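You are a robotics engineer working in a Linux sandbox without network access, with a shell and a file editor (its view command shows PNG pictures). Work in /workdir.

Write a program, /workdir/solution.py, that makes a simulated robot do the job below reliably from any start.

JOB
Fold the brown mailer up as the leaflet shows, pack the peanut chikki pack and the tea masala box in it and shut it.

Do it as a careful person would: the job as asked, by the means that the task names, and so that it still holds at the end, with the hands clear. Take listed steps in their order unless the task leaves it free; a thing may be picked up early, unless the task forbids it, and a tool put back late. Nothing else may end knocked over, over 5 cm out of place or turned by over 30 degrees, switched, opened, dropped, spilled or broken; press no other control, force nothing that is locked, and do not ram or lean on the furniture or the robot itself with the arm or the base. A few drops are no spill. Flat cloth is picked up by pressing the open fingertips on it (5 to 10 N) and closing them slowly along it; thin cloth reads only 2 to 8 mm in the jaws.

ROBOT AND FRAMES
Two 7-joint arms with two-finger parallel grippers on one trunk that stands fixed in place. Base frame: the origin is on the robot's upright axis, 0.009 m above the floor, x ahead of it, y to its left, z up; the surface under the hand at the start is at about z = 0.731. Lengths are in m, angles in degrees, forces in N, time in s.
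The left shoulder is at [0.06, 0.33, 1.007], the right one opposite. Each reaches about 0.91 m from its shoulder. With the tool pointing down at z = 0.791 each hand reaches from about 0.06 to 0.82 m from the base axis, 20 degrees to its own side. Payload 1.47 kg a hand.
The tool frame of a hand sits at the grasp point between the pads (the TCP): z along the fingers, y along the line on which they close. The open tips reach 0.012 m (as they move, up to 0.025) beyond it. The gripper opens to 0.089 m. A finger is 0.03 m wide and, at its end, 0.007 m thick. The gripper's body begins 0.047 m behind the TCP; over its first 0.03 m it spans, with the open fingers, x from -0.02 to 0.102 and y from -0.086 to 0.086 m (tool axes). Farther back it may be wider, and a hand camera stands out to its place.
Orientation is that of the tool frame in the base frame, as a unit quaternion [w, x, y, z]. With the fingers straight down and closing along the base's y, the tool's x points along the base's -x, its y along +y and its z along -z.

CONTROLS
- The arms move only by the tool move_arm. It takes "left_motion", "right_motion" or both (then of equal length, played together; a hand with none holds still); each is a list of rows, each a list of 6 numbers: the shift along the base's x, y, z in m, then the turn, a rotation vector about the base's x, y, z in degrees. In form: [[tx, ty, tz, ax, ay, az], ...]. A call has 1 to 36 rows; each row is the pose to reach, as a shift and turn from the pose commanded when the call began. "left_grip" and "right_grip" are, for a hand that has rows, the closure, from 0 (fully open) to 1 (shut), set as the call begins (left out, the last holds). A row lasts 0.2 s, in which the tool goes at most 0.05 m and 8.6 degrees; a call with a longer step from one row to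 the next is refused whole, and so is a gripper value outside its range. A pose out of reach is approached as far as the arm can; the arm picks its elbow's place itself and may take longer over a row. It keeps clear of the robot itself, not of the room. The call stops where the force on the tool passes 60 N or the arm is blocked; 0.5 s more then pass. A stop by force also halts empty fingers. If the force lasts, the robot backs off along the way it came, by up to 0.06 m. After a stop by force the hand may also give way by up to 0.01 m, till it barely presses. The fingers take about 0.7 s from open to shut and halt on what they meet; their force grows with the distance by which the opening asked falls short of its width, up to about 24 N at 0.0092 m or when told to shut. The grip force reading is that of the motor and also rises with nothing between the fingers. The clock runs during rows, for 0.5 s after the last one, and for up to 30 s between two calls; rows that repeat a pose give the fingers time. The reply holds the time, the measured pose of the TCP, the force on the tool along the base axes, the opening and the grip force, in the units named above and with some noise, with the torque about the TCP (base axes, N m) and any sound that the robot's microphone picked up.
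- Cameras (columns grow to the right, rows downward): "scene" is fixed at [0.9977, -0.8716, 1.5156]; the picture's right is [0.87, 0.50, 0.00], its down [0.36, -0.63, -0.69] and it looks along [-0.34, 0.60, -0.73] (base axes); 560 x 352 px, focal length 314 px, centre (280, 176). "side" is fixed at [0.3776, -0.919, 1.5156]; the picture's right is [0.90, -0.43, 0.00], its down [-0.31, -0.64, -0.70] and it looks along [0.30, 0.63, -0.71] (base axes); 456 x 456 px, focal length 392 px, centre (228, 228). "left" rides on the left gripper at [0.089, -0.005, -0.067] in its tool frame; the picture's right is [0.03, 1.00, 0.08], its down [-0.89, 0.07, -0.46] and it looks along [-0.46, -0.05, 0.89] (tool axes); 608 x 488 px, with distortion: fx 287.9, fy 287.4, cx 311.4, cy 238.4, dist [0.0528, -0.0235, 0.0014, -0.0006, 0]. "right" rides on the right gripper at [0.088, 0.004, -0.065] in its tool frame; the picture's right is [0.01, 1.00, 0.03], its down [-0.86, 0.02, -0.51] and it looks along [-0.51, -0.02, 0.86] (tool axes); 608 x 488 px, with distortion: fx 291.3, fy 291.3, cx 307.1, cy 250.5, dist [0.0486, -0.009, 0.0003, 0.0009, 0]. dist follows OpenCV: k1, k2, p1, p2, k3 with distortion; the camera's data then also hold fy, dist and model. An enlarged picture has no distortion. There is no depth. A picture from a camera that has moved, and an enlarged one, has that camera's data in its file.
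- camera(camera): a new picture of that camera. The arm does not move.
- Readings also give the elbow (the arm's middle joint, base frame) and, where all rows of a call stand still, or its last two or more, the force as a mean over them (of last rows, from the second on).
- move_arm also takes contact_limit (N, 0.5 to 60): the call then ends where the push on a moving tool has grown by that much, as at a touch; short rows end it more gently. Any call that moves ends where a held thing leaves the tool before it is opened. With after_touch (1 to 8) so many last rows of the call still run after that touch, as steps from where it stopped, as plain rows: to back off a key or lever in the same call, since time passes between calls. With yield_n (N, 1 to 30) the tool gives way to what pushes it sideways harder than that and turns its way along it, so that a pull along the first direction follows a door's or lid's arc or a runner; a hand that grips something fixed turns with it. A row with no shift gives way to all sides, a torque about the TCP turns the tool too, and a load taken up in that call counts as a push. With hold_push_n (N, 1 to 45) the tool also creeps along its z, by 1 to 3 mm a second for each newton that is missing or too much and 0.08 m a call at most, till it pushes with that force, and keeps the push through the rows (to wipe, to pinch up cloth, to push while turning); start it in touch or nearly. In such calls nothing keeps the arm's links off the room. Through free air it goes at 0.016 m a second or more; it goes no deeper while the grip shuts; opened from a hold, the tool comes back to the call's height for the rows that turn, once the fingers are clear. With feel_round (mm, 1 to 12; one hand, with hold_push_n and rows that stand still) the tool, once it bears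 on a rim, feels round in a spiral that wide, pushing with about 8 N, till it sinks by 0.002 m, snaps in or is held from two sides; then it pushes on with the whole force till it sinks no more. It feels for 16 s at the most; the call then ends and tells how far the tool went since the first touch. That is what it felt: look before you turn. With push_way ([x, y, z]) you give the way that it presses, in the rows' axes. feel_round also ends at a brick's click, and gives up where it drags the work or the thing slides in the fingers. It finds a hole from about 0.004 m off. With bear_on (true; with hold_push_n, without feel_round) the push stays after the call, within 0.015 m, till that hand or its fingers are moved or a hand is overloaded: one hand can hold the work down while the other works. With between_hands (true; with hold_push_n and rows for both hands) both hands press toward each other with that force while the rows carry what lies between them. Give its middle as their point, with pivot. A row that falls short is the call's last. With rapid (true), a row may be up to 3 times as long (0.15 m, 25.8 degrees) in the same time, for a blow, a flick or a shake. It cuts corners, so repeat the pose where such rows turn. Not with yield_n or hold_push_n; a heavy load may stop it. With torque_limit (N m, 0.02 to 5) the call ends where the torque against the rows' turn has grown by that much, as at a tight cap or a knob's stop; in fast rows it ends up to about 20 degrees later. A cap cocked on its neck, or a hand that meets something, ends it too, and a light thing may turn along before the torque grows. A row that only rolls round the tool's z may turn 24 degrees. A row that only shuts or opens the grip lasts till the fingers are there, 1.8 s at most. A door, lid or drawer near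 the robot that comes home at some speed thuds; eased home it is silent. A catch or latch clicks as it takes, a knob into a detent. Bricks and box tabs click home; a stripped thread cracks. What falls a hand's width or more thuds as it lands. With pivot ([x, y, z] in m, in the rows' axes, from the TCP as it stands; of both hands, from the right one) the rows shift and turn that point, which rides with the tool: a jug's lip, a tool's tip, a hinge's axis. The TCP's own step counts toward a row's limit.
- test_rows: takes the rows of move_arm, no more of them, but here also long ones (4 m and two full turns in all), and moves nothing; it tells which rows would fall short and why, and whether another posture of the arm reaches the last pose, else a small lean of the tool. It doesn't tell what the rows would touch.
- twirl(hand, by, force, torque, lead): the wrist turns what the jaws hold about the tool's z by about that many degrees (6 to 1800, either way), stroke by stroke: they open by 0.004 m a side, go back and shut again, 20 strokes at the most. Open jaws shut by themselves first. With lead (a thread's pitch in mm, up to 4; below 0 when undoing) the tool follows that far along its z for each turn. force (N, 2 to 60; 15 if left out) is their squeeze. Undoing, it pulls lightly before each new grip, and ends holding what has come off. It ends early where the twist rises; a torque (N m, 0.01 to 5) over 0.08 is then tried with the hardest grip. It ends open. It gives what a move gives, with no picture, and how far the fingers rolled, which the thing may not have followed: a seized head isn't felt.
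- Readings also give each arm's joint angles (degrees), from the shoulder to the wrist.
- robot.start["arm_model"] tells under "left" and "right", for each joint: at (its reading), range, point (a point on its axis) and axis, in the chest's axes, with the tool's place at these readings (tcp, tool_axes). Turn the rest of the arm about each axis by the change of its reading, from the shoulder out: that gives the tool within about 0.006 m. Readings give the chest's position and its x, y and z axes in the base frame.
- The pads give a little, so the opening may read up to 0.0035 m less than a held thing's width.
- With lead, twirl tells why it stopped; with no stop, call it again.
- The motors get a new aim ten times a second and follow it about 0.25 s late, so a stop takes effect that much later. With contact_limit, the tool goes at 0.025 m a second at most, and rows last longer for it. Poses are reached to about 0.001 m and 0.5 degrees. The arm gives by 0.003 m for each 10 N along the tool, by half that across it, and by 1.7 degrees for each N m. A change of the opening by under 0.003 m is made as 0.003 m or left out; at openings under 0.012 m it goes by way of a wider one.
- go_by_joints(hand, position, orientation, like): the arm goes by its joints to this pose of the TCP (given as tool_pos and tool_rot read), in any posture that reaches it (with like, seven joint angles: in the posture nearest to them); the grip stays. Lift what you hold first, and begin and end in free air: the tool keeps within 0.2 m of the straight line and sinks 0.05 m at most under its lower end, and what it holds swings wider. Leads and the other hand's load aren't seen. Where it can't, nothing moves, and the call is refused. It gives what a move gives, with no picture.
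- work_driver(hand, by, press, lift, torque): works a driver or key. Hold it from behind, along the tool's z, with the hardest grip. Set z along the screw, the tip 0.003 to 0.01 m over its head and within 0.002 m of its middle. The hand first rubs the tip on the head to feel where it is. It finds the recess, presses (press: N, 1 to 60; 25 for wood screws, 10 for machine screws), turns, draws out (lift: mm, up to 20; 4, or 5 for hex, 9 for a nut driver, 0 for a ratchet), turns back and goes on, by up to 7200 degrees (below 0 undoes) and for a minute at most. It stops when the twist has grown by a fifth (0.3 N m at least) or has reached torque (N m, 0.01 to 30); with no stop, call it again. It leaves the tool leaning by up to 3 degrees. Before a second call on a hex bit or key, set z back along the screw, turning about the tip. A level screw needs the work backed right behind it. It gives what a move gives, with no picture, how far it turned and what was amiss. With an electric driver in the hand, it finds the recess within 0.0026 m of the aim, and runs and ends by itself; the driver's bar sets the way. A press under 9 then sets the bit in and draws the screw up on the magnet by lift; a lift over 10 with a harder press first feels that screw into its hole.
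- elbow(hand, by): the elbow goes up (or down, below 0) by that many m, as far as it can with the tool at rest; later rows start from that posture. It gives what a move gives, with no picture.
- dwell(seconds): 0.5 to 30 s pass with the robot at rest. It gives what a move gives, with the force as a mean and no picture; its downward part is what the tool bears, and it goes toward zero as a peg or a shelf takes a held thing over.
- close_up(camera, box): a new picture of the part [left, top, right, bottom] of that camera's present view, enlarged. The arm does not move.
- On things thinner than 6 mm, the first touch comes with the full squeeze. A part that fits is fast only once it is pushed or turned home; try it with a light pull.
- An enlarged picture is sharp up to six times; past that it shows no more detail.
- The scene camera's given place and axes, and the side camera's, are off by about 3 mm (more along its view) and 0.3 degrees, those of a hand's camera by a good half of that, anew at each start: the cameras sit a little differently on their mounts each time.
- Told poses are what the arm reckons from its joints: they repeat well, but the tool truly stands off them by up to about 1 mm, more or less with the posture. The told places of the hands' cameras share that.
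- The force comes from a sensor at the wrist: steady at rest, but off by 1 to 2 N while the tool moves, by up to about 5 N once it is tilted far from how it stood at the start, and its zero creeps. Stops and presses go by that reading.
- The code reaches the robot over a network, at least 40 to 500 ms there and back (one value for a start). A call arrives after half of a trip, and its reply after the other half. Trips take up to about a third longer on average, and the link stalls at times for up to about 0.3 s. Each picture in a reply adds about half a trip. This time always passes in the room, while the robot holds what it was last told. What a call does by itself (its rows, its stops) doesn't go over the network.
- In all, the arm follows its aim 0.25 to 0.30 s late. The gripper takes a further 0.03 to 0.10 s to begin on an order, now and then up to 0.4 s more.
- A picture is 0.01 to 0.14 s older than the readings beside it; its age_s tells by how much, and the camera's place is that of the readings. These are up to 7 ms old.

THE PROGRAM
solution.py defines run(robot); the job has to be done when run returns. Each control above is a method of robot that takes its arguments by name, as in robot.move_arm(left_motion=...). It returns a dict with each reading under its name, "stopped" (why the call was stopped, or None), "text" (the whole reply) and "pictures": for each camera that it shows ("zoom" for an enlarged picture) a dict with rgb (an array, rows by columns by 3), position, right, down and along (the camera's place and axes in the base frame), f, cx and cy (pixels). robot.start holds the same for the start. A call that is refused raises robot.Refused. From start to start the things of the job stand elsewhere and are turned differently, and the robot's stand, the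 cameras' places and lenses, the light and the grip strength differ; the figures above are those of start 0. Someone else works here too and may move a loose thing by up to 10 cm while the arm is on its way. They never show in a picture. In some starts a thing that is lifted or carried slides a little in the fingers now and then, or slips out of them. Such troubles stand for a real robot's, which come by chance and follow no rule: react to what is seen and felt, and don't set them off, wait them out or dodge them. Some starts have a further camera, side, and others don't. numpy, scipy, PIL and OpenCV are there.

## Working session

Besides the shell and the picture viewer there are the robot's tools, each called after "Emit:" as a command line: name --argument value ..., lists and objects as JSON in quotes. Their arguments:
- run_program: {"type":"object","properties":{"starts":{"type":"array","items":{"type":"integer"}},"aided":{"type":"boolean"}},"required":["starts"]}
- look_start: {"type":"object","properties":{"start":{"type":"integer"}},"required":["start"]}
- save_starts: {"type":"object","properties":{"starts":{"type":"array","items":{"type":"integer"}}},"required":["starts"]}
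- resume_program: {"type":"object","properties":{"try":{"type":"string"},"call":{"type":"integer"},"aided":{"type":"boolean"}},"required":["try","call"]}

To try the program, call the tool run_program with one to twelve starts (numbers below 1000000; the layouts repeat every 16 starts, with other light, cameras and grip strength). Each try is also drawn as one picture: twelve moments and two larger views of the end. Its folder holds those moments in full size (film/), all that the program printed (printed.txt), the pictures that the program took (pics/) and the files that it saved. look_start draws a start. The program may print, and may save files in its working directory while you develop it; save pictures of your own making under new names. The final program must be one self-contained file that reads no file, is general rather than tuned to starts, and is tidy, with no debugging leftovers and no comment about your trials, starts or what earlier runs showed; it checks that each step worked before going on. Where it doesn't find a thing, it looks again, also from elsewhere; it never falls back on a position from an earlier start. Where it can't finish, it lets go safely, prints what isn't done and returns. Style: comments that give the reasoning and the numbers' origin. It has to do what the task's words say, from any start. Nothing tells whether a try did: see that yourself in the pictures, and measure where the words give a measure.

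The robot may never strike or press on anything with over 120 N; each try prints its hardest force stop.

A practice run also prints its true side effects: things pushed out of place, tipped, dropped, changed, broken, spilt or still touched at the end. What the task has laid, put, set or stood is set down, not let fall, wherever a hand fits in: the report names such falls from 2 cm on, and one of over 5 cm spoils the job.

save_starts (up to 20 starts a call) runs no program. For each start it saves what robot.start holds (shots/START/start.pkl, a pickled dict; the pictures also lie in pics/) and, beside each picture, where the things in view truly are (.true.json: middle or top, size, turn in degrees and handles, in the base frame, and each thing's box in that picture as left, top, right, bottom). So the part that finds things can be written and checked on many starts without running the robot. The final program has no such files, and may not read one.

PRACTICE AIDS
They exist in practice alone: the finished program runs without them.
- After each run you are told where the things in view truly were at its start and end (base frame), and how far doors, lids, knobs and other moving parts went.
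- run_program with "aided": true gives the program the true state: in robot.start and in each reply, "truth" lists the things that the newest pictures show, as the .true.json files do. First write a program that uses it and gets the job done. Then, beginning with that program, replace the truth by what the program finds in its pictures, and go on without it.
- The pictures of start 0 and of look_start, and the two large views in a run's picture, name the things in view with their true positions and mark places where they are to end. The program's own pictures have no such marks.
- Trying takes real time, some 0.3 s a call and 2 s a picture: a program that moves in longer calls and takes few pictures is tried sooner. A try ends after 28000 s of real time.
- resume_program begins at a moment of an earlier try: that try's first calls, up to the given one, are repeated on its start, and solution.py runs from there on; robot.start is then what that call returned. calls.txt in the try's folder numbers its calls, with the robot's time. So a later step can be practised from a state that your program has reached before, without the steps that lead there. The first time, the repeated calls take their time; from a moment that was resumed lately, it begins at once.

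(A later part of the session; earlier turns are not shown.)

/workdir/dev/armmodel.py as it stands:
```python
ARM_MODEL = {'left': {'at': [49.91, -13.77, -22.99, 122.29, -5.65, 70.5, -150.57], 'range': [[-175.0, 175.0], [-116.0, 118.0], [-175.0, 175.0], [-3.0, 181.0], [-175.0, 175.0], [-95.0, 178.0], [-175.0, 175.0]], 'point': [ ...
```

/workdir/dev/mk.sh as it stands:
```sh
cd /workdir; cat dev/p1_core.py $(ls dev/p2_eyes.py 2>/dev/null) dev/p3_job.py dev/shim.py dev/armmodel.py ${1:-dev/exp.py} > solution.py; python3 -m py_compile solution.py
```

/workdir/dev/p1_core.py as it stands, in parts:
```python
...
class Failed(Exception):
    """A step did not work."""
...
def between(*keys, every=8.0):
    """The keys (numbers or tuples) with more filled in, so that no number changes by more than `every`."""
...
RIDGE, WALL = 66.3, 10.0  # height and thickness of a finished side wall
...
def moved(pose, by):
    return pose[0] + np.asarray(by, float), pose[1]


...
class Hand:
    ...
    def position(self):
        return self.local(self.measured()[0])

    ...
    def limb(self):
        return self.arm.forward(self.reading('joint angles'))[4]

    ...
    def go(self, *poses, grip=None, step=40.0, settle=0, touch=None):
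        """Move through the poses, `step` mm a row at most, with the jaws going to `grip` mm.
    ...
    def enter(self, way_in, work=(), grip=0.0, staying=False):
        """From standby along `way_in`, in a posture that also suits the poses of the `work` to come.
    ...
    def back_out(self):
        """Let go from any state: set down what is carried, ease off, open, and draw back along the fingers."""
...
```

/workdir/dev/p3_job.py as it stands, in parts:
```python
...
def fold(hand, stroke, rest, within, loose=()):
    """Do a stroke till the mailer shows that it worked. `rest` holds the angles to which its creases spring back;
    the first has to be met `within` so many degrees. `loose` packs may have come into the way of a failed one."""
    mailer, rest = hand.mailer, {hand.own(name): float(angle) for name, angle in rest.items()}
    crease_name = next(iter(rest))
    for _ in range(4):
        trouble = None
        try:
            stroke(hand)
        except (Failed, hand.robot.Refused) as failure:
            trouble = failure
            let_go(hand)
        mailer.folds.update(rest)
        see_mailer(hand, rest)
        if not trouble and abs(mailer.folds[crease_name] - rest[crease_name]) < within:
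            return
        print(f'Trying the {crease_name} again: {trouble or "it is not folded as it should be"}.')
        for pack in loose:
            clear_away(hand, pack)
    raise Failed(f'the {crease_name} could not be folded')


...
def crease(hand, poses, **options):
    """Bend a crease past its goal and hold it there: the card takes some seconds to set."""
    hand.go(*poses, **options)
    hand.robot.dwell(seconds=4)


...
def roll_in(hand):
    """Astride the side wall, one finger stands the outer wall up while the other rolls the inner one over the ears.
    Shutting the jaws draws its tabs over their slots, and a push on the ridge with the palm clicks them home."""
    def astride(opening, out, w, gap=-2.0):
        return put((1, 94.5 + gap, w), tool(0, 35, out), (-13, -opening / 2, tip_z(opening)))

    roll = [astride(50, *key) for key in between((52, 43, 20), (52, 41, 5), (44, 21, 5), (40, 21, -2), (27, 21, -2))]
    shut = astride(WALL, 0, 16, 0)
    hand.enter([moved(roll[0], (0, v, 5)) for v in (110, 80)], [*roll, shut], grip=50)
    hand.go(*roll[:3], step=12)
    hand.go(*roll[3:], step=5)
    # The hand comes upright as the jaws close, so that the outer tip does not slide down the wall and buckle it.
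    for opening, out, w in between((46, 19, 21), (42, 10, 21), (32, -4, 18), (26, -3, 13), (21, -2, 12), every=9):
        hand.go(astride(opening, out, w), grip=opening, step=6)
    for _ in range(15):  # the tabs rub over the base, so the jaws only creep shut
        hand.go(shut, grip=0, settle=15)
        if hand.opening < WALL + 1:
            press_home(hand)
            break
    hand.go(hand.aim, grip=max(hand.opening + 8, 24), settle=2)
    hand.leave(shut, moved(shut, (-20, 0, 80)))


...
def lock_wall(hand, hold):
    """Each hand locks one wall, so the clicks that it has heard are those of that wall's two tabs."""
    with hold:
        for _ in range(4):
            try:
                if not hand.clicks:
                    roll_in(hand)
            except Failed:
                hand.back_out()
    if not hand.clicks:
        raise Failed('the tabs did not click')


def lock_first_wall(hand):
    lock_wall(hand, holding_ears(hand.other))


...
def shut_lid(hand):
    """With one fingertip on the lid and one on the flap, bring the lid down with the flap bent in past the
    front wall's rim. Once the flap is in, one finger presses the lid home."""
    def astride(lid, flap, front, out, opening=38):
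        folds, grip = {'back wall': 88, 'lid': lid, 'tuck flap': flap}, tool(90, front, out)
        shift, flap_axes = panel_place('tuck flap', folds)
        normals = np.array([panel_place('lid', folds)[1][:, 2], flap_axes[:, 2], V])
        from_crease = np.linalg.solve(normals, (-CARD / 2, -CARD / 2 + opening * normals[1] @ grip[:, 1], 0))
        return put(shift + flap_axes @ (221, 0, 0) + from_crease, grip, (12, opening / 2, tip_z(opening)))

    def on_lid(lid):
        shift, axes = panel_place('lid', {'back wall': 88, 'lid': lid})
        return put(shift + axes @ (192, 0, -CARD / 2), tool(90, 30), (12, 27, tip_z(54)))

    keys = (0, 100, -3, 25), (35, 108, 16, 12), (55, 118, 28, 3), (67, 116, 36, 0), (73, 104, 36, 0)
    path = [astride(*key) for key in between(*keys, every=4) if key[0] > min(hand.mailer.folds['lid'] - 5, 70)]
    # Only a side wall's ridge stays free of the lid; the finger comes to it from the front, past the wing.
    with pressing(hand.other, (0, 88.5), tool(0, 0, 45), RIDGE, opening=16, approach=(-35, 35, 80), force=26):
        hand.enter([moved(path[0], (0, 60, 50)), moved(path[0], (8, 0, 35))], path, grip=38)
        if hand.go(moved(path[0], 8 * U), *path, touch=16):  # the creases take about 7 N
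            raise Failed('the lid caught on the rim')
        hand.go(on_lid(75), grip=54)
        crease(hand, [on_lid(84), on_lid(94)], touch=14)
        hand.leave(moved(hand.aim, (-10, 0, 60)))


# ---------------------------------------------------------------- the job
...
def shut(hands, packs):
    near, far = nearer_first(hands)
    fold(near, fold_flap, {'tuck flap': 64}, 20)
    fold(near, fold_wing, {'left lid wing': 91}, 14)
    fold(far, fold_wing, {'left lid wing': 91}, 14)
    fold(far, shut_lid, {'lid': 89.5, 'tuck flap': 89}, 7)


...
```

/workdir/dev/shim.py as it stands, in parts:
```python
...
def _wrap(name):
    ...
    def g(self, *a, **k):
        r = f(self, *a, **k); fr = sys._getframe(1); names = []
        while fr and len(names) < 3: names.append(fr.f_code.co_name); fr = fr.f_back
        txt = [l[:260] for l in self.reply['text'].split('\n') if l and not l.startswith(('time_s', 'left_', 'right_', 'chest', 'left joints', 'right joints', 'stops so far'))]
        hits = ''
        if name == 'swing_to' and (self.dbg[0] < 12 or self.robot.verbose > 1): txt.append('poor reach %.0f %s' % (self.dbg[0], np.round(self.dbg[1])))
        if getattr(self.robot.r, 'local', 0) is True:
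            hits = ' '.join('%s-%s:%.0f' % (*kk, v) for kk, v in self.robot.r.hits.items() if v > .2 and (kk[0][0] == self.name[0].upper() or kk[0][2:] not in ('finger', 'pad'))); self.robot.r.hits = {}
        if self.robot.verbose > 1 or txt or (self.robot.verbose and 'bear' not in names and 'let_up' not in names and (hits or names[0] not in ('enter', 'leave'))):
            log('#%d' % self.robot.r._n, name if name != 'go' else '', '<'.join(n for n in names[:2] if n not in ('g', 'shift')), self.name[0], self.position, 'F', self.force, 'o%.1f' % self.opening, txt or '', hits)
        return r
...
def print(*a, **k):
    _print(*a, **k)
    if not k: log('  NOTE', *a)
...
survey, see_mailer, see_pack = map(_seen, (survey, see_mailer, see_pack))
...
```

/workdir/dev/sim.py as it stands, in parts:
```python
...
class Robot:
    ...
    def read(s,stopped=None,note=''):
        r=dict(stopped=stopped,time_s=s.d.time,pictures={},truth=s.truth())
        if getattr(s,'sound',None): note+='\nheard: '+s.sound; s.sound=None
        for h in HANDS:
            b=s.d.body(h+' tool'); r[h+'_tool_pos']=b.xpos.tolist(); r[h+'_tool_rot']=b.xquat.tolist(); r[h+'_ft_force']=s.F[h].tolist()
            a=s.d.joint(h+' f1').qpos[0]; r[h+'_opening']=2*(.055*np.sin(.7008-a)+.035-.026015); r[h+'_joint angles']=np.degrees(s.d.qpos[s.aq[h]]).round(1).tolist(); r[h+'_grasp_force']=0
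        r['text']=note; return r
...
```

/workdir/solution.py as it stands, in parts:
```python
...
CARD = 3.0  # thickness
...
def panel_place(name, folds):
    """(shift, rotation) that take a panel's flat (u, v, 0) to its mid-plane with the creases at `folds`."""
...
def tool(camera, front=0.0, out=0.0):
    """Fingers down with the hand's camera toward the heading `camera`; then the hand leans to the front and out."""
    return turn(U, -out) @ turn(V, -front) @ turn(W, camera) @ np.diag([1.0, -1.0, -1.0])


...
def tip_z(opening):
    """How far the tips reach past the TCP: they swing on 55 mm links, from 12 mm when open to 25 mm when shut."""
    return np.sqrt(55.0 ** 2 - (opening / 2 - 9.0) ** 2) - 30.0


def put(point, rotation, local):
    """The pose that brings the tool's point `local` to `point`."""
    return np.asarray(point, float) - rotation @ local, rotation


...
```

```bash
cd /workdir && for d in runs/041_* runs/048_*; do echo -n "$d: "; grep -A1 "poor reach" $d/log.txt | awk '/poor reach/{match($0,/poor reach -?[0-9]+/); r=substr($0,RSTART+11,RLENGTH-11); getline; printf "%s:%s  ", $2=="BEAR"||$2=="swing_to"?$3:$2, r}'; echo; done; python3 - <<'EOF'
import sys; sys.path.insert(0,'/workdir/dev')
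from armmodel import *
import numpy as np
m=ARM_MODEL['left']; print(m['range']); print(np.round(np.array(m['point'])*1000)); print(m['tcp'], m['at'])
EOF
grep -n "wrist\|fore" dev/sim.py | cut -c1-220 | head
```

```text
runs/041_start105: 
runs/041_start106: 
runs/041_start107: roll_in<lock_wall:11  
runs/041_start108: prise<raise_front_wall:12  
runs/041_start29: 
runs/041_start96: 
runs/048_start115: 
runs/048_start117: 
runs/048_start120: 
runs/048_start121: look<see_mailer:3  prise<raise_front_wall:12  
runs/048_start126: raise_back_wall<fold:7  look<see_mailer:7  prise<raise_front_wall:12  
runs/048_start127: crease<sweep:12  
[[-175.0, 175.0], [-116.0, 118.0], [-175.0, 175.0], [-3.0, 181.0], [-175.0, 175.0], [-95.0, 178.0], [-175.0, 175.0]]
[[ 60. 330.   0.]
 [ 60. 330.   0.]
 [ 15. 383. 285.]
 [ 61. 361. 296.]
 [368. 196. 254.]
 [368. 196. 254.]
 [435. 159. 158.]]
[0.4347, 0.1588, 0.0077] [49.91, -13.77, -22.99, 122.29, -5.65, 70.5, -150.57]
56:            if i==4: w+='<geom name="%s fore" type="capsule" fromto="%s %s" size=".05" %s/>'%(h,f(pt[3]),f(pt[5]),W)
57:            if i==5: w+='<geom name="%s wrist" type="capsule" fromto="%s %s" size=".042" %s/>'%(h,f(pt[6]-.03*zax),f(pt[6]-.11*zax),W)
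137:                for g in [i for i,n in enumerate(s.gn) if n.split()[-1] in ('fore','wrist','cam','xbox','body','finger')]:
```

```bash
cd /workdir && python3 - <<'EOF'
s=open('dev/p3_job.py').read()
a=s.index("    shut = astride(WALL, 0, 16, 0)"); b=s.index("    for _ in range(15):  # the tabs rub")
s=s[:a]+'''    # The hand comes upright as the jaws close, so that the outer tip does not slide down the wall and buckle it.
    keys = between((46, 19, 21), (42, 10, 21), (32, -4, 18), (26, -3, 13), (21, -2, 12), every=9)
    closing, shut = [astride(*key) for key in keys], astride(WALL, 0, 16, 0)
    hand.enter([moved(roll[0], (0, v, 5)) for v in (110, 80)], roll + closing, grip=50)
    hand.go(*roll[:3], step=12)
    hand.go(*roll[3:], step=5)
    for pose, (opening, *_) in zip(closing, keys):
        hand.go(pose, grip=opening, step=6)
'''+s[b:]
s=s.replace('''        for _ in range(4):
            try:
                if not hand.clicks:
                    roll_in(hand)
            except Failed:
                hand.back_out()
''','''        for _ in range(4):
            try:
                roll_in(hand)
            except Failed:
                hand.back_out()
            if hand.clicks:
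                break
            see_mailer(hand, map(hand.own, SIDE_WALL))
''')
open('dev/p3_job.py','w').write(s)
s=open('dev/shim.py').read()
s=s.replace("        hits = ''\n", "        hits = ''; gap = np.linalg.norm(self.limb()[:, None] - self.other.limb(), axis=2).min()\n        if gap < 112: txt.append('NOTE gap %.0f' % gap)\n")
open('dev/shim.py','w').write(s)
EOF
sed -n '/^def see_mailer/,/^def /p' dev/p2_eyes.py; sed -n '/^def look/,/^def /p' dev/p2_eyes.py; cat dev/all.sh; cat dev/rs.py
```

```text
def see_mailer(hand, doubtful=()):
    """Measure anew where the mailer stands and how far its creases are folded. The `doubtful` ones may have
    stayed anywhere short of their angle; where the view cannot tell, they keep it."""
    mailer = hand.mailer
    origin, yaw, folds = mailer.origin, mailer.yaw, mailer.folds
    for camera, aside in ((115, 160), (70, 160), (150, 200)):
        view = look(hand, origin + 20 * U, camera, aside)
        for shifted in (False, True):
            mailer.origin, mailer.folds = origin.copy(), dict(folds)
            if shifted:
                find(mailer, view, origin[2], 0.5, yaw=yaw + np.arange(-40, 41, 5))
            for name in doubtful:
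                scores = {}
                for angle in np.arange(folds[name] + 30, -7, -6):
                    mailer.folds[name] = angle
                    scores[angle] = view.overlap(mailer, view.coloured(mailer) > 0) - 1e-4 * abs(angle - folds[name])
                mailer.folds[name] = max(scores, key=scores.get)
            unknowns = placing(mailer) + [(mailer.folds, name, 2) for name in folds if mailer.raised(name)]
            fit(mailer, [view], unknowns, (12, 8, 5, 3, 3))
            if view.bears_out(mailer):
                fit(mailer, [view.closer(mailer)], unknowns, (5, 3))
                return
            mailer.origin, mailer.yaw, mailer.folds = origin, yaw, folds
    raise Failed('the mailer does not look as it should')


def hand_beside(hand, point):
def look(hand, at, camera, aside):
    """A view of the place `at`, from `aside` mm off toward the heading `camera`, between open fingers."""
    if not hand.other.busy and np.linalg.norm((hand.other.aim[0] - STANDBY)[:2]) > 60:
        hand.other.go((np.r_[STANDBY[:2], LOOKOUT], hand.other.aim[1]))
    position = at + hand.mirror @ heading(camera) * aside + LOOKOUT * W
    reach = (position - hand.arm.shoulder) * (1, 1, 0)
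    position -= reach * max(1 - 610 / np.linalg.norm(reach), 0)  # as far as an upright hand gets at that height
    hand.swing_to((hand.local(position), tool(camera - hand.side * hand.mailer.yaw)))
    if hand.opening < WIDEST - 2:
        hand.go(hand.aim, grip=WIDEST)
    return View(hand, hand.robot.camera(camera=hand.name)['pictures'][hand.name])


def find_blank(hands):
# all.sh "starts" options... : local sim on several layouts, two at a time
cd /workdir; S=$1; shift
echo $S | tr ' ' '\n' | OMP_NUM_THREADS=1 OPENBLAS_NUM_THREADS=1 xargs -P2 -I{} sh -c "python3 dev/loc.py {} $* > /tmp/out{}.txt 2>&1"
python3 dev/sum.py $S
# rs.py RUN... : compact summary of real logs
import sys,re,glob
import numpy as np
for pat in sys.argv[1:]:
  for d in sorted(glob.glob('/workdir/runs/%s*'%pat)):
    print('==',d.split('/')[-1]); errs=[]; prev={}; line=[]
    for l in open(d+'/log.txt'):
        l=l.rstrip()
        if 'SEEN' in l:
            m=re.search(r'err \[(.*?)\] (\S+)',l)
            if m: errs.append([*map(float,m[1].split()),float(m[2])])
            f={a:(float(b),c) for a,b,c in re.findall(r'(\w+)=(-?\d+)(\(\S+\))?',l)}
            ch=['%s=%.0f%s'%(k,*v) for k,v in f.items() if abs(v[0]-prev.get(k,(0,))[0])>7]; prev=f
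            if ch: line.append(l.split()[1]+' '+' '.join(ch))
            if 'should' in l or 'not ' in l: print(l[:40], l[-60:])
        elif 'PACK' in l or 'override' in l or 'NOTE' in l: print(re.sub(' +',' ',l)[:170])
        elif "['" in l or '["' in l:
            if 'survey' in l and 'asked' in l: continue
            l=re.sub(r'; the commanded.*|\(the readings.*| \((left|right) hand\)|the force on the tool |changed by as much as was ','',l)
            print(re.sub(' +',' ',l)[:190])
    print(' | '.join(line))
    if errs: print('max err',np.abs(errs).max(axis=0).round(1))
```

```bash
cd /workdir && python3 - <<'EOF'
s=open('dev/p3_job.py').read()
a=s.index("    with hold:\n"); b=s.index("def lock_first_wall")
s=s[:a]+'''    with hold:
        for _ in range(4):
            try:
                roll_in(hand)
            except Failed:
                hand.back_out()
            if hand.clicks:
                return
    raise Failed('the tabs did not click')


'''+s[b:]
open('dev/p3_job.py','w').write(s)
EOF
sh dev/mk.sh; cat dev/sum.py; sh dev/all.sh "10 9 14 5" until=480 2>&1 | cut -c1-200 | tail -40
```

```text
"sum.py starts... : problems in the local runs"
import sys,re
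for s in sys.argv[1:]:
    out=[]; last=''
    for l in open('/tmp/out%s.txt'%s):
        if "TRUTH" in l or "SEEN" in l: last=re.sub(r' [lr](be|fe|ow|iw)=\S+','',l.strip()[6:]); continue
        if not l.startswith('#'):
            if re.search('Error|Failed|^!',l): out.append(l.strip()[:90])
            continue
        w=l.split(); name=w[0]+' '+(w[2] if w[1]=='swing_to' else w[1]).replace('<run','')
        p=re.findall(r'poor reach -?\d+|out of reach row \d+ by \d+|stopped [^t]\w+',l)
        p=[x for x in p if not (x.startswith('poor') and int(x.split()[-1])>=6) and not (x.startswith('out') and 'leave' in name and int(x.split()[-1])<40)]
        p+=[m[0] for m in re.findall(r'([LR]\.(wrist|fore|upper|body|cam|stalk|xbox|knuckle)-[a-z0-9 -]*:(\d+))',l) if int(m[2])>=3 and not re.search(r'body-[lr](wt|fe)',m[0])]
        if p: out.append(name+' '+','.join(p))
    print(s,last); [print('     ',o) for o in out[:6]]
10 454 bw=90 fw=89 llw=87 lwt=84 l=90 rlw=87 rwt=85 tf=89 | [590.8   7.5 741. ] -2.1
9 475 bw=89 fw=90 lwt=84 rlw=85 rwt=85 tf=59 | [575.1 -25.6 747. ] 0.9
14 479 bw=89 fw=89 llw=83 lwt=84 rlw=81 rwt=87 tf=58 | [580.3  -1.3 742. ] -2.4
      #73 enter<pressing poor reach 5
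      #92 enter<pressing poor reach 4
5 481 bw=89 fw=89 lwt=84 rwt=85 tf=62 | [607.6  -9.7 750. ] -2.8
```

```bash
cd /workdir && grep -c "gap" /tmp/out{10,9,14,5}.txt; for d in runs/039_* runs/041_* runs/048_*; do grep SEEN $d/log.txt | grep " l=[6-9][0-9]" | sed -E "s/ [lr](be|fe|ow|iw|wt)=[^ ]+//g; s|^|$d|" | cut -c1-150; done; sed -n '/^class View/,/^def look/p' dev/p2_eyes.py
```

```text
/tmp/out10.txt:0
/tmp/out9.txt:0
/tmp/out14.txt:0
/tmp/out5.txt:0
runs/039_start1  SEEN #660 bw=92 fw=89 llw=92 l=86(-4) rlw=91 tf=89 | [584.4  -7.4 741.6] 4.0 err [0.5 0.4 0.2] -0.1 
runs/039_start18  SEEN #665 bw=92 fw=89 llw=91 l=85(-4) rlw=89 tf=89 | [560.4  94.2 751.4] -7.9 err [0.2 1.1 1.9] 0.1 
runs/039_start20  SEEN #570 bw=92 fw=89 llw=90 l=86 rlw=91 tf=89 | [598.2 -54.1 731.6] 0.3 err [ 0.6 -0.5  0.2] 0.0 
runs/039_start6  SEEN #615 bw=92 fw=89 llw=92 l=85(-4) rlw=94 tf=90 | [579.6   7.4 731.7] -5.3 err [0.8 2.2 0.2] -0.1 
runs/039_start7  SEEN #589 bw=92 fw=89 llw=91 l=85(-4) rlw=87 tf=89 | [588.3 -47.7 745.4] -9.0 err [ 0.5 -1.2 -0. ] 0.2 
runs/041_start106  SEEN #526 bw=92 fw=89 llw=91 l=86(-4) rlw=90 tf=89 | [589.5   2.1 740.9] -5.2 err [ 0.8 -0.1  0.4] 0.0 
runs/041_start107  SEEN #556 bw=92 fw=89 llw=90 l=87(-3) rlw=90 tf=88 | [565.2   6.2 736.9] -1.5 err [ 0.2  0.8 -0.5] -0.3 
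runs/041_start108  SEEN #575 bw=92 fw=89 llw=90 l=87(-3) rlw=91 tf=89 | [585.5 -15.1 736.3] 0.0 err [ 0.5 -0.8 -0.1] 0.0 
runs/041_start29  SEEN #535 bw=92 fw=89 llw=90 l=87 rlw=91 tf=89 | [584.  -58.4 738.6] 2.9 err [1.2 0.5 1.2] 0.5 
runs/041_start96  SEEN #527 bw=92 fw=89 llw=91 l=86(-4) rlw=91 tf=89 | [571.9 -20.7 731.2] -2.9 err [ 0.4 -0.2 -0.1] -0.1 
runs/048_start115  SEEN #570 bw=92 fw=89 llw=90 l=86(-3) rlw=91 tf=89 | [591.6   8.1 745.7] -1.4 err [-0.   1.1  0.3] 0.1 
runs/048_start120  SEEN #555 bw=92 fw=89 llw=90 l=86(-3) rlw=90 tf=89 | [602.2 -26.2 735.5] -1.6 err [ 0.4 -0.9  0.1] -0.0 
runs/048_start121  SEEN #557 bw=92 fw=89 llw=91 l=80(-10) rlw=91 tf=93 | [575.  -20.1 746.5] 2.1 err [ 0.5  1.2 -0. ] -0.1 
runs/048_start121  SEEN #568 bw=92 fw=89 llw=91 l=80(-9) rlw=91 tf=93(+3) | [575.1 -20.1 746.5] 2.1 err [ 0.6  0.8 -0. ] -0.1 
runs/048_start121  SEEN #582 bw=92 fw=89 llw=91 l=86(-4) rlw=91 tf=89 | [574.9 -19.5 746.5] 1.9 err [ 0.9  1.4 -0. ] -0.0 
runs/048_start127  SEEN #541 bw=92 fw=88 llw=92 l=85(-6) rlw=91 tf=88 | [593.6  32.6 748.8] -18.3 err [1.5 0.1 0.3] -0.1 
class View:
    """A picture from a hand's camera, or an enlarged part of a `wide` one, in colours relative to the table's grey."""

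    def __init__(self, hand, picture, wide=None):
        self.hand, self.masks = hand, {}
        self.position = np.array(picture['position']) * 1000
        self.told_axes = np.array([picture['right'], picture['down'], picture['along']]).T
        self.lens = np.array([[picture['f'], 0, picture['cx'] - 0.5],
                              [0, picture.get('fy', picture['f']), picture['cy'] - 0.5], [0, 0, 1]])
        # The 4 keeps the logarithm calm in dark places, and leaves 0 where undistorting has no data.
        rgb = cv2.undistort(picture['rgb'].astype(np.float32) + 4, self.lens, np.array(picture.get('dist', [0.0] * 5)))
        self.shape = rgb.shape[:2]
        hidden = (rgb.min(axis=2) < 3) | self.silhouette(hand.parts()[:4] + hand.other.parts())
        self.hidden = cv2.dilate(hidden.astype(np.uint8), np.ones((9, 9)), borderValue=1) > 0
        smooth = np.maximum(cv2.GaussianBlur(rgb, (0, 0), 0.8), 1)
        grey = self.grey_from(wide, smooth) if wide else self.table_grey(smooth)
        self.rgb, self.logs = rgb / grey, np.log(smooth / grey)

    def table_grey(self, image):
        """The table is the least warm of the large things round the mailer."""
        around = self.project(self.hand.mailer.origin + grid(np.arange(-60, 260, 10), np.arange(-560, 570, 10), 0))
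        around = around[~self.at(self.hidden, around)]
        colours = self.at(image, around) if len(around) else image.reshape(-1, 3)
        warmth = np.log(colours) @ WARM
        return np.median(colours[np.abs(warmth - np.sort(warmth)[len(warmth) // 5]) < 0.12], axis=0)

    def grey_from(self, wide, image):
        """An enlarged picture has its own brightness and cast; the same spots in both pictures tell the difference."""
        pixels = grid(np.arange(20, self.shape[1], 30), np.arange(20, self.shape[0], 30), 0)[:, :2]
        spots = np.array([self.on_plane(pixel, MIDDLE[2]) for pixel in pixels])
        return np.median(self.at(image, pixels) / np.exp(wide.at(wide.logs, wide.project(spots))), axis=0)

    def closer(self, thing):
        """An enlarged view of the thing."""
        pixels, size = self.project(np.vstack(thing.parts())), np.array(self.shape[::-1])
        half = size / 2 * np.clip(((np.ptp(pixels, axis=0) + 40) / size).max(), 0.25, 1)
        middle = np.clip((pixels.min(axis=0) + pixels.max(axis=0)) / 2, half, size - half)
        box = np.r_[middle - half, middle + half].astype(int).tolist()
        return View(self.hand, self.hand.robot.close_up(camera=self.hand.name, box=box)['pictures']['zoom'], self)

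    def eye(self):
        """The camera's true place and axes, as far as they are known."""
        axes = self.told_axes @ turn(self.hand.mount[3:], 1)
        return self.position + axes @ self.hand.mount[:3], axes

    def project(self, points):
        place, axes = self.eye()
        local = (points - place) @ axes @ self.lens.T
        return local[..., :2] / np.maximum(local[..., 2:], 10)

    def on_plane(self, pixel, z):
        place, axes = self.eye()
        ray = axes @ np.linalg.solve(self.lens, (*pixel, 1))
        return place + ray * (z - place[2]) / min(ray[2], -0.05)

    def at(self, image, pixels):
        columns, rows = np.moveaxis(np.clip(np.rint(pixels), 0, np.array(self.shape[::-1]) - 1).astype(int), -1, 0)
        return image[rows, columns]

    def silhouette(self, parts):
        mask = np.zeros(self.shape, np.uint8)
        for part in parts:
            if ((part - self.position) @ self.told_axes[:, 2]).max() > 10:
                cv2.fillConvexPoly(mask, cv2.convexHull((self.project(part) * 8).astype(np.int32)), 1, shift=3)
        return mask > 0

    def drawn(self, thing):
        """Where the thing should show."""
        return self.silhouette(thing.parts()) & ~self.hidden

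    def coloured(self, thing):
        """The patches that have the thing's colour, with its print filled in, numbered from 1."""
        key = thing, thing.threshold
        if key not in self.masks:
            mask = (self.logs @ thing.tint > thing.threshold).astype(np.uint8)
            mask = cv2.morphologyEx(mask, cv2.MORPH_CLOSE, np.ones((3, 3))) & ~self.hidden
            rims = cv2.findContours(mask, cv2.RETR_EXTERNAL, cv2.CHAIN_APPROX_SIMPLE)[0]
            self.masks[key] = np.zeros(self.shape, np.uint8)
            for number, rim in enumerate((rim for rim in rims if cv2.contourArea(rim) > 80), 1):
                cv2.drawContours(self.masks[key], [rim], 0, number, -1)
        return self.masks[key]

    def middle(self, mask, z):
        """The point at height z under the middle of a patch."""
        moments = cv2.moments(mask.astype(np.uint8), True)
        return self.on_plane(np.array([moments['m10'], moments['m01']]) / max(moments['m00'], 1), z)

    def overlap(self, thing, seen):
        drawn = self.drawn(thing)
        return np.count_nonzero(drawn & seen) / max(np.count_nonzero(drawn | seen), 1)

    def outline(self, thing, reach):
        """Points every 3 px along the outline that the thing should have, and the picture's edge within `reach` px.
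        Gives each point's two corners and share between them, its outward normal, the edge, and how far off it is."""
        parts, rows, first = thing.parts(), [], 0
        for part in parts:
            pixels = self.project(part)
            hull = cv2.convexHull(pixels.astype(np.float32), returnPoints=False).ravel()
            for a, b in zip(hull, np.roll(hull, -1)):
                along = pixels[b] - pixels[a]
                length = np.linalg.norm(along)
                rows += [(first + a, first + b, share, *(pixels[a] + share * along), *(along[::-1] * (1, -1) / length))
                         for share in np.arange(2, length - 1, 3) / length]
            first += len(part)
        rows = np.reshape(rows, (-1, 7))
        across = rows[:, None, 3:5] + rows[:, None, 5:] * np.array([-3, 2, 4])[:, None]
        outermost = (self.at(self.silhouette(parts), across) == (True, False, False)).all(axis=1)
        rows = rows[outermost & ~self.at(self.hidden, across).any(axis=1)]
        points, normals = rows[:, 3:5], rows[:, 5:]

        # First the nearest step from the thing's colour to another, then the middle of its slope.
        steps = np.arange(-reach - 1, reach + 2)
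        inside = self.at(self.coloured(thing), points[:, None] + normals[:, None] * steps[:, None]) > 0
        distance = np.where(inside[:, :-1] & ~inside[:, 1:], np.abs(steps[1:] - 0.5), np.inf)
        off = steps[1:][distance.argmin(axis=1)] - 0.5
        near = np.arange(-3, 3.1, 0.5)
        samples = points[:, None] + normals[:, None] * (off[:, None] + near)[..., None]
        slope = np.maximum(-np.diff(map_coordinates(self.rgb @ thing.tint, samples.T[::-1], order=1).T), 1e-6) ** 2
        off += slope @ (near[1:] - 0.25) / slope.sum(axis=1)
        edges = points + normals * off[:, None]
        off[np.isinf(distance.min(axis=1)) | self.at(self.hidden, edges + 2 * normals)] = np.inf
        return rows[:, :2].astype(int), rows[:, 2:3], normals, edges, off

    def bears_out(self, thing, share=0.7):
        """Whether that share of the thing's outline has an edge within 2 px; a right fit has 0.8 of it or more."""
        off = self.outline(thing, 3)[4]
        return np.sum(np.abs(off) < 2) > share * max(len(off), 30)


def fit(thing, views, unknowns, reaches):
    """Move the unknowns, each given as (store, key, how far it may be off), till the thing's outline lies on the
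    pictures' edges. Each round seeks edges within so many px; far ones count less, as they may be others'."""
    prior, slack = np.array([(store[key], slack) for store, key, slack in unknowns]).T

    def misses(change, outlines, reach):
        for (store, key, _), value in zip(unknowns, prior + slack * change):
            store[key] = value
        corners, all_misses = np.vstack(thing.parts()), [change]
        for view, (ends, share, normals, edges, off) in zip(views, outlines):
            points = view.project(corners[ends[:, 0]] * (1 - share) + corners[ends[:, 1]] * share)
            miss = ((points - edges) * normals).sum(axis=1)[np.isfinite(off)]
            all_misses.append(miss / np.sqrt(1 + (3 * miss / reach) ** 2))
        return np.concatenate(all_misses)

    best = np.zeros(len(unknowns))
    for pixels in reaches:
        found = [view.outline(thing, pixels) for view in views]
        best = least_squares(misses, best, args=(found, pixels), max_nfev=5).x
        misses(best, found, pixels)


def placing(thing, mm=10, degrees=5):
    return [(thing.origin, 0, mm), (thing.origin, 1, mm), (vars(thing), 'yaw', degrees)]


def find(thing, view, z, least, **choices):
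    """Lay the thing, with each mix of the `choices`, on each patch of its colour in the work area, and keep
    the best match. If that shares no more than the part `least` of its area, the thing stays as it was."""
    best, state = least, dict(vars(thing))
    for choice in product(*choices.values()):
        vars(thing).update(zip(choices, choice))
        patches = view.coloured(thing)
        for number in range(1, int(patches.max()) + 1):
            seen = patches == number
            thing.origin = place = view.middle(seen, z)
            if 430 < place[0] < 950 and abs(place[1]) < 580 and view.overlap(thing, seen) > 0.1:
                for _ in range(3):
                    thing.origin = thing.origin + place - view.middle(view.drawn(thing), z)
                if view.overlap(thing, seen) > best:
                    best, state = view.overlap(thing, seen), dict(vars(thing))
    vars(thing).update(state)
    return best > least


def look(hand, at, camera, aside):
```

```bash
cd /workdir && grep -h "crease<shut_lid" runs/039_*/log.txt runs/041_*/log.txt runs/048_*/log.txt | cut -c1-75; cd /tmp && python3 -c "
import sys; sys.path.insert(0,'/workdir')
from solution import *
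for lid in (84,86,88,90,92,94):
    shift, axes = panel_place('lid', {'back wall': 88, 'lid': lid}); print(lid, put(shift + axes @ (192, 0, -CARD / 2), tool(90, 30), (12, 27, tip_z(54)))[0], end='')"
```

```text
#652  crease<shut_lid r [-53.7 -11.7  69.5] F [1.1 1.4 1.3] o54.5  
#657  crease<shut_lid l [-53.2 -11.8  68.8] F [0.3 0.  1.5] o54.1  
#562  crease<shut_lid l [-53.7 -12.   69.9] F [ 0.4 -0.1  2.4] o54.2  
#607  crease<shut_lid l [-53.3 -11.3  69.4] F [0.1 0.3 2.5] o54.9  
#581  crease<shut_lid l [-53.2 -12.2  69.3] F [ 0.7 -0.2  2.6] o54.0  
#518  crease<shut_lid l [-53.  -12.5  69.8] F [0.2 0.4 2. ] o54.8  
#548  crease<shut_lid l [-53.4 -11.9  69.7] F [0.5 0.4 2.1] o54.3  
#567  crease<shut_lid l [-53.5 -12.3  69.1] F [-0.5 -1.9  1.3] o53.9  
#527  crease<shut_lid l [-53.7 -12.3  69.8] F [-0.8  1.1  1.1] o54.3  
#519  crease<shut_lid l [-53.1 -12.4  69.4] F [0.6 0.4 2. ] o54.0  
#562  crease<shut_lid l [-52.7 -12.2  69.4] F [-0.2  0.4  1.3] o54.4  
#547  crease<shut_lid l [-52.9 -12.4  70.1] F [-1.   0.6  2. ] o53.6  
#549  crease<shut_lid r [-53.2 -11.5  69.5] F [0.3 1.1 2.2] o54.4  
#574  crease<shut_lid r [-53.6 -12.6  69.2] F [-0.2  0.8  1.1] o54.0  
#533  crease<shut_lid l [-53.3 -11.9  68.5] F [-0.9 -0.   1.6] o53.7  
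84 [-52.2 -12.   81.9]86 [-52.6 -12.   79.3]88 [-52.9 -12.   76.7]90 [-53.1 -12.   74.1]92 [-53.2 -12.   71.5]94 [-53.2 -12.   68.9]
```

```bash
cd /workdir && python3 - <<'EOF'
s=open('dev/p3_job.py').read()
s=s.replace('''        crease(hand, [on_lid(84), on_lid(94)], touch=14)
''','''        crease(hand, [on_lid(84), on_lid(94)], touch=14)
        if hand.position[2] > on_lid(90)[0][2]:
            raise Failed('the lid did not go home')
''')
s=s.replace("{'lid': 89.5, 'tuck flap': 89}, 7)", "{'lid': 89.5, 'tuck flap': 89}, 12)  # the last 10 degrees hardly show; they are felt")
open('dev/p3_job.py','w').write(s)
EOF
sh dev/mk.sh
```

```text
(no output)
```

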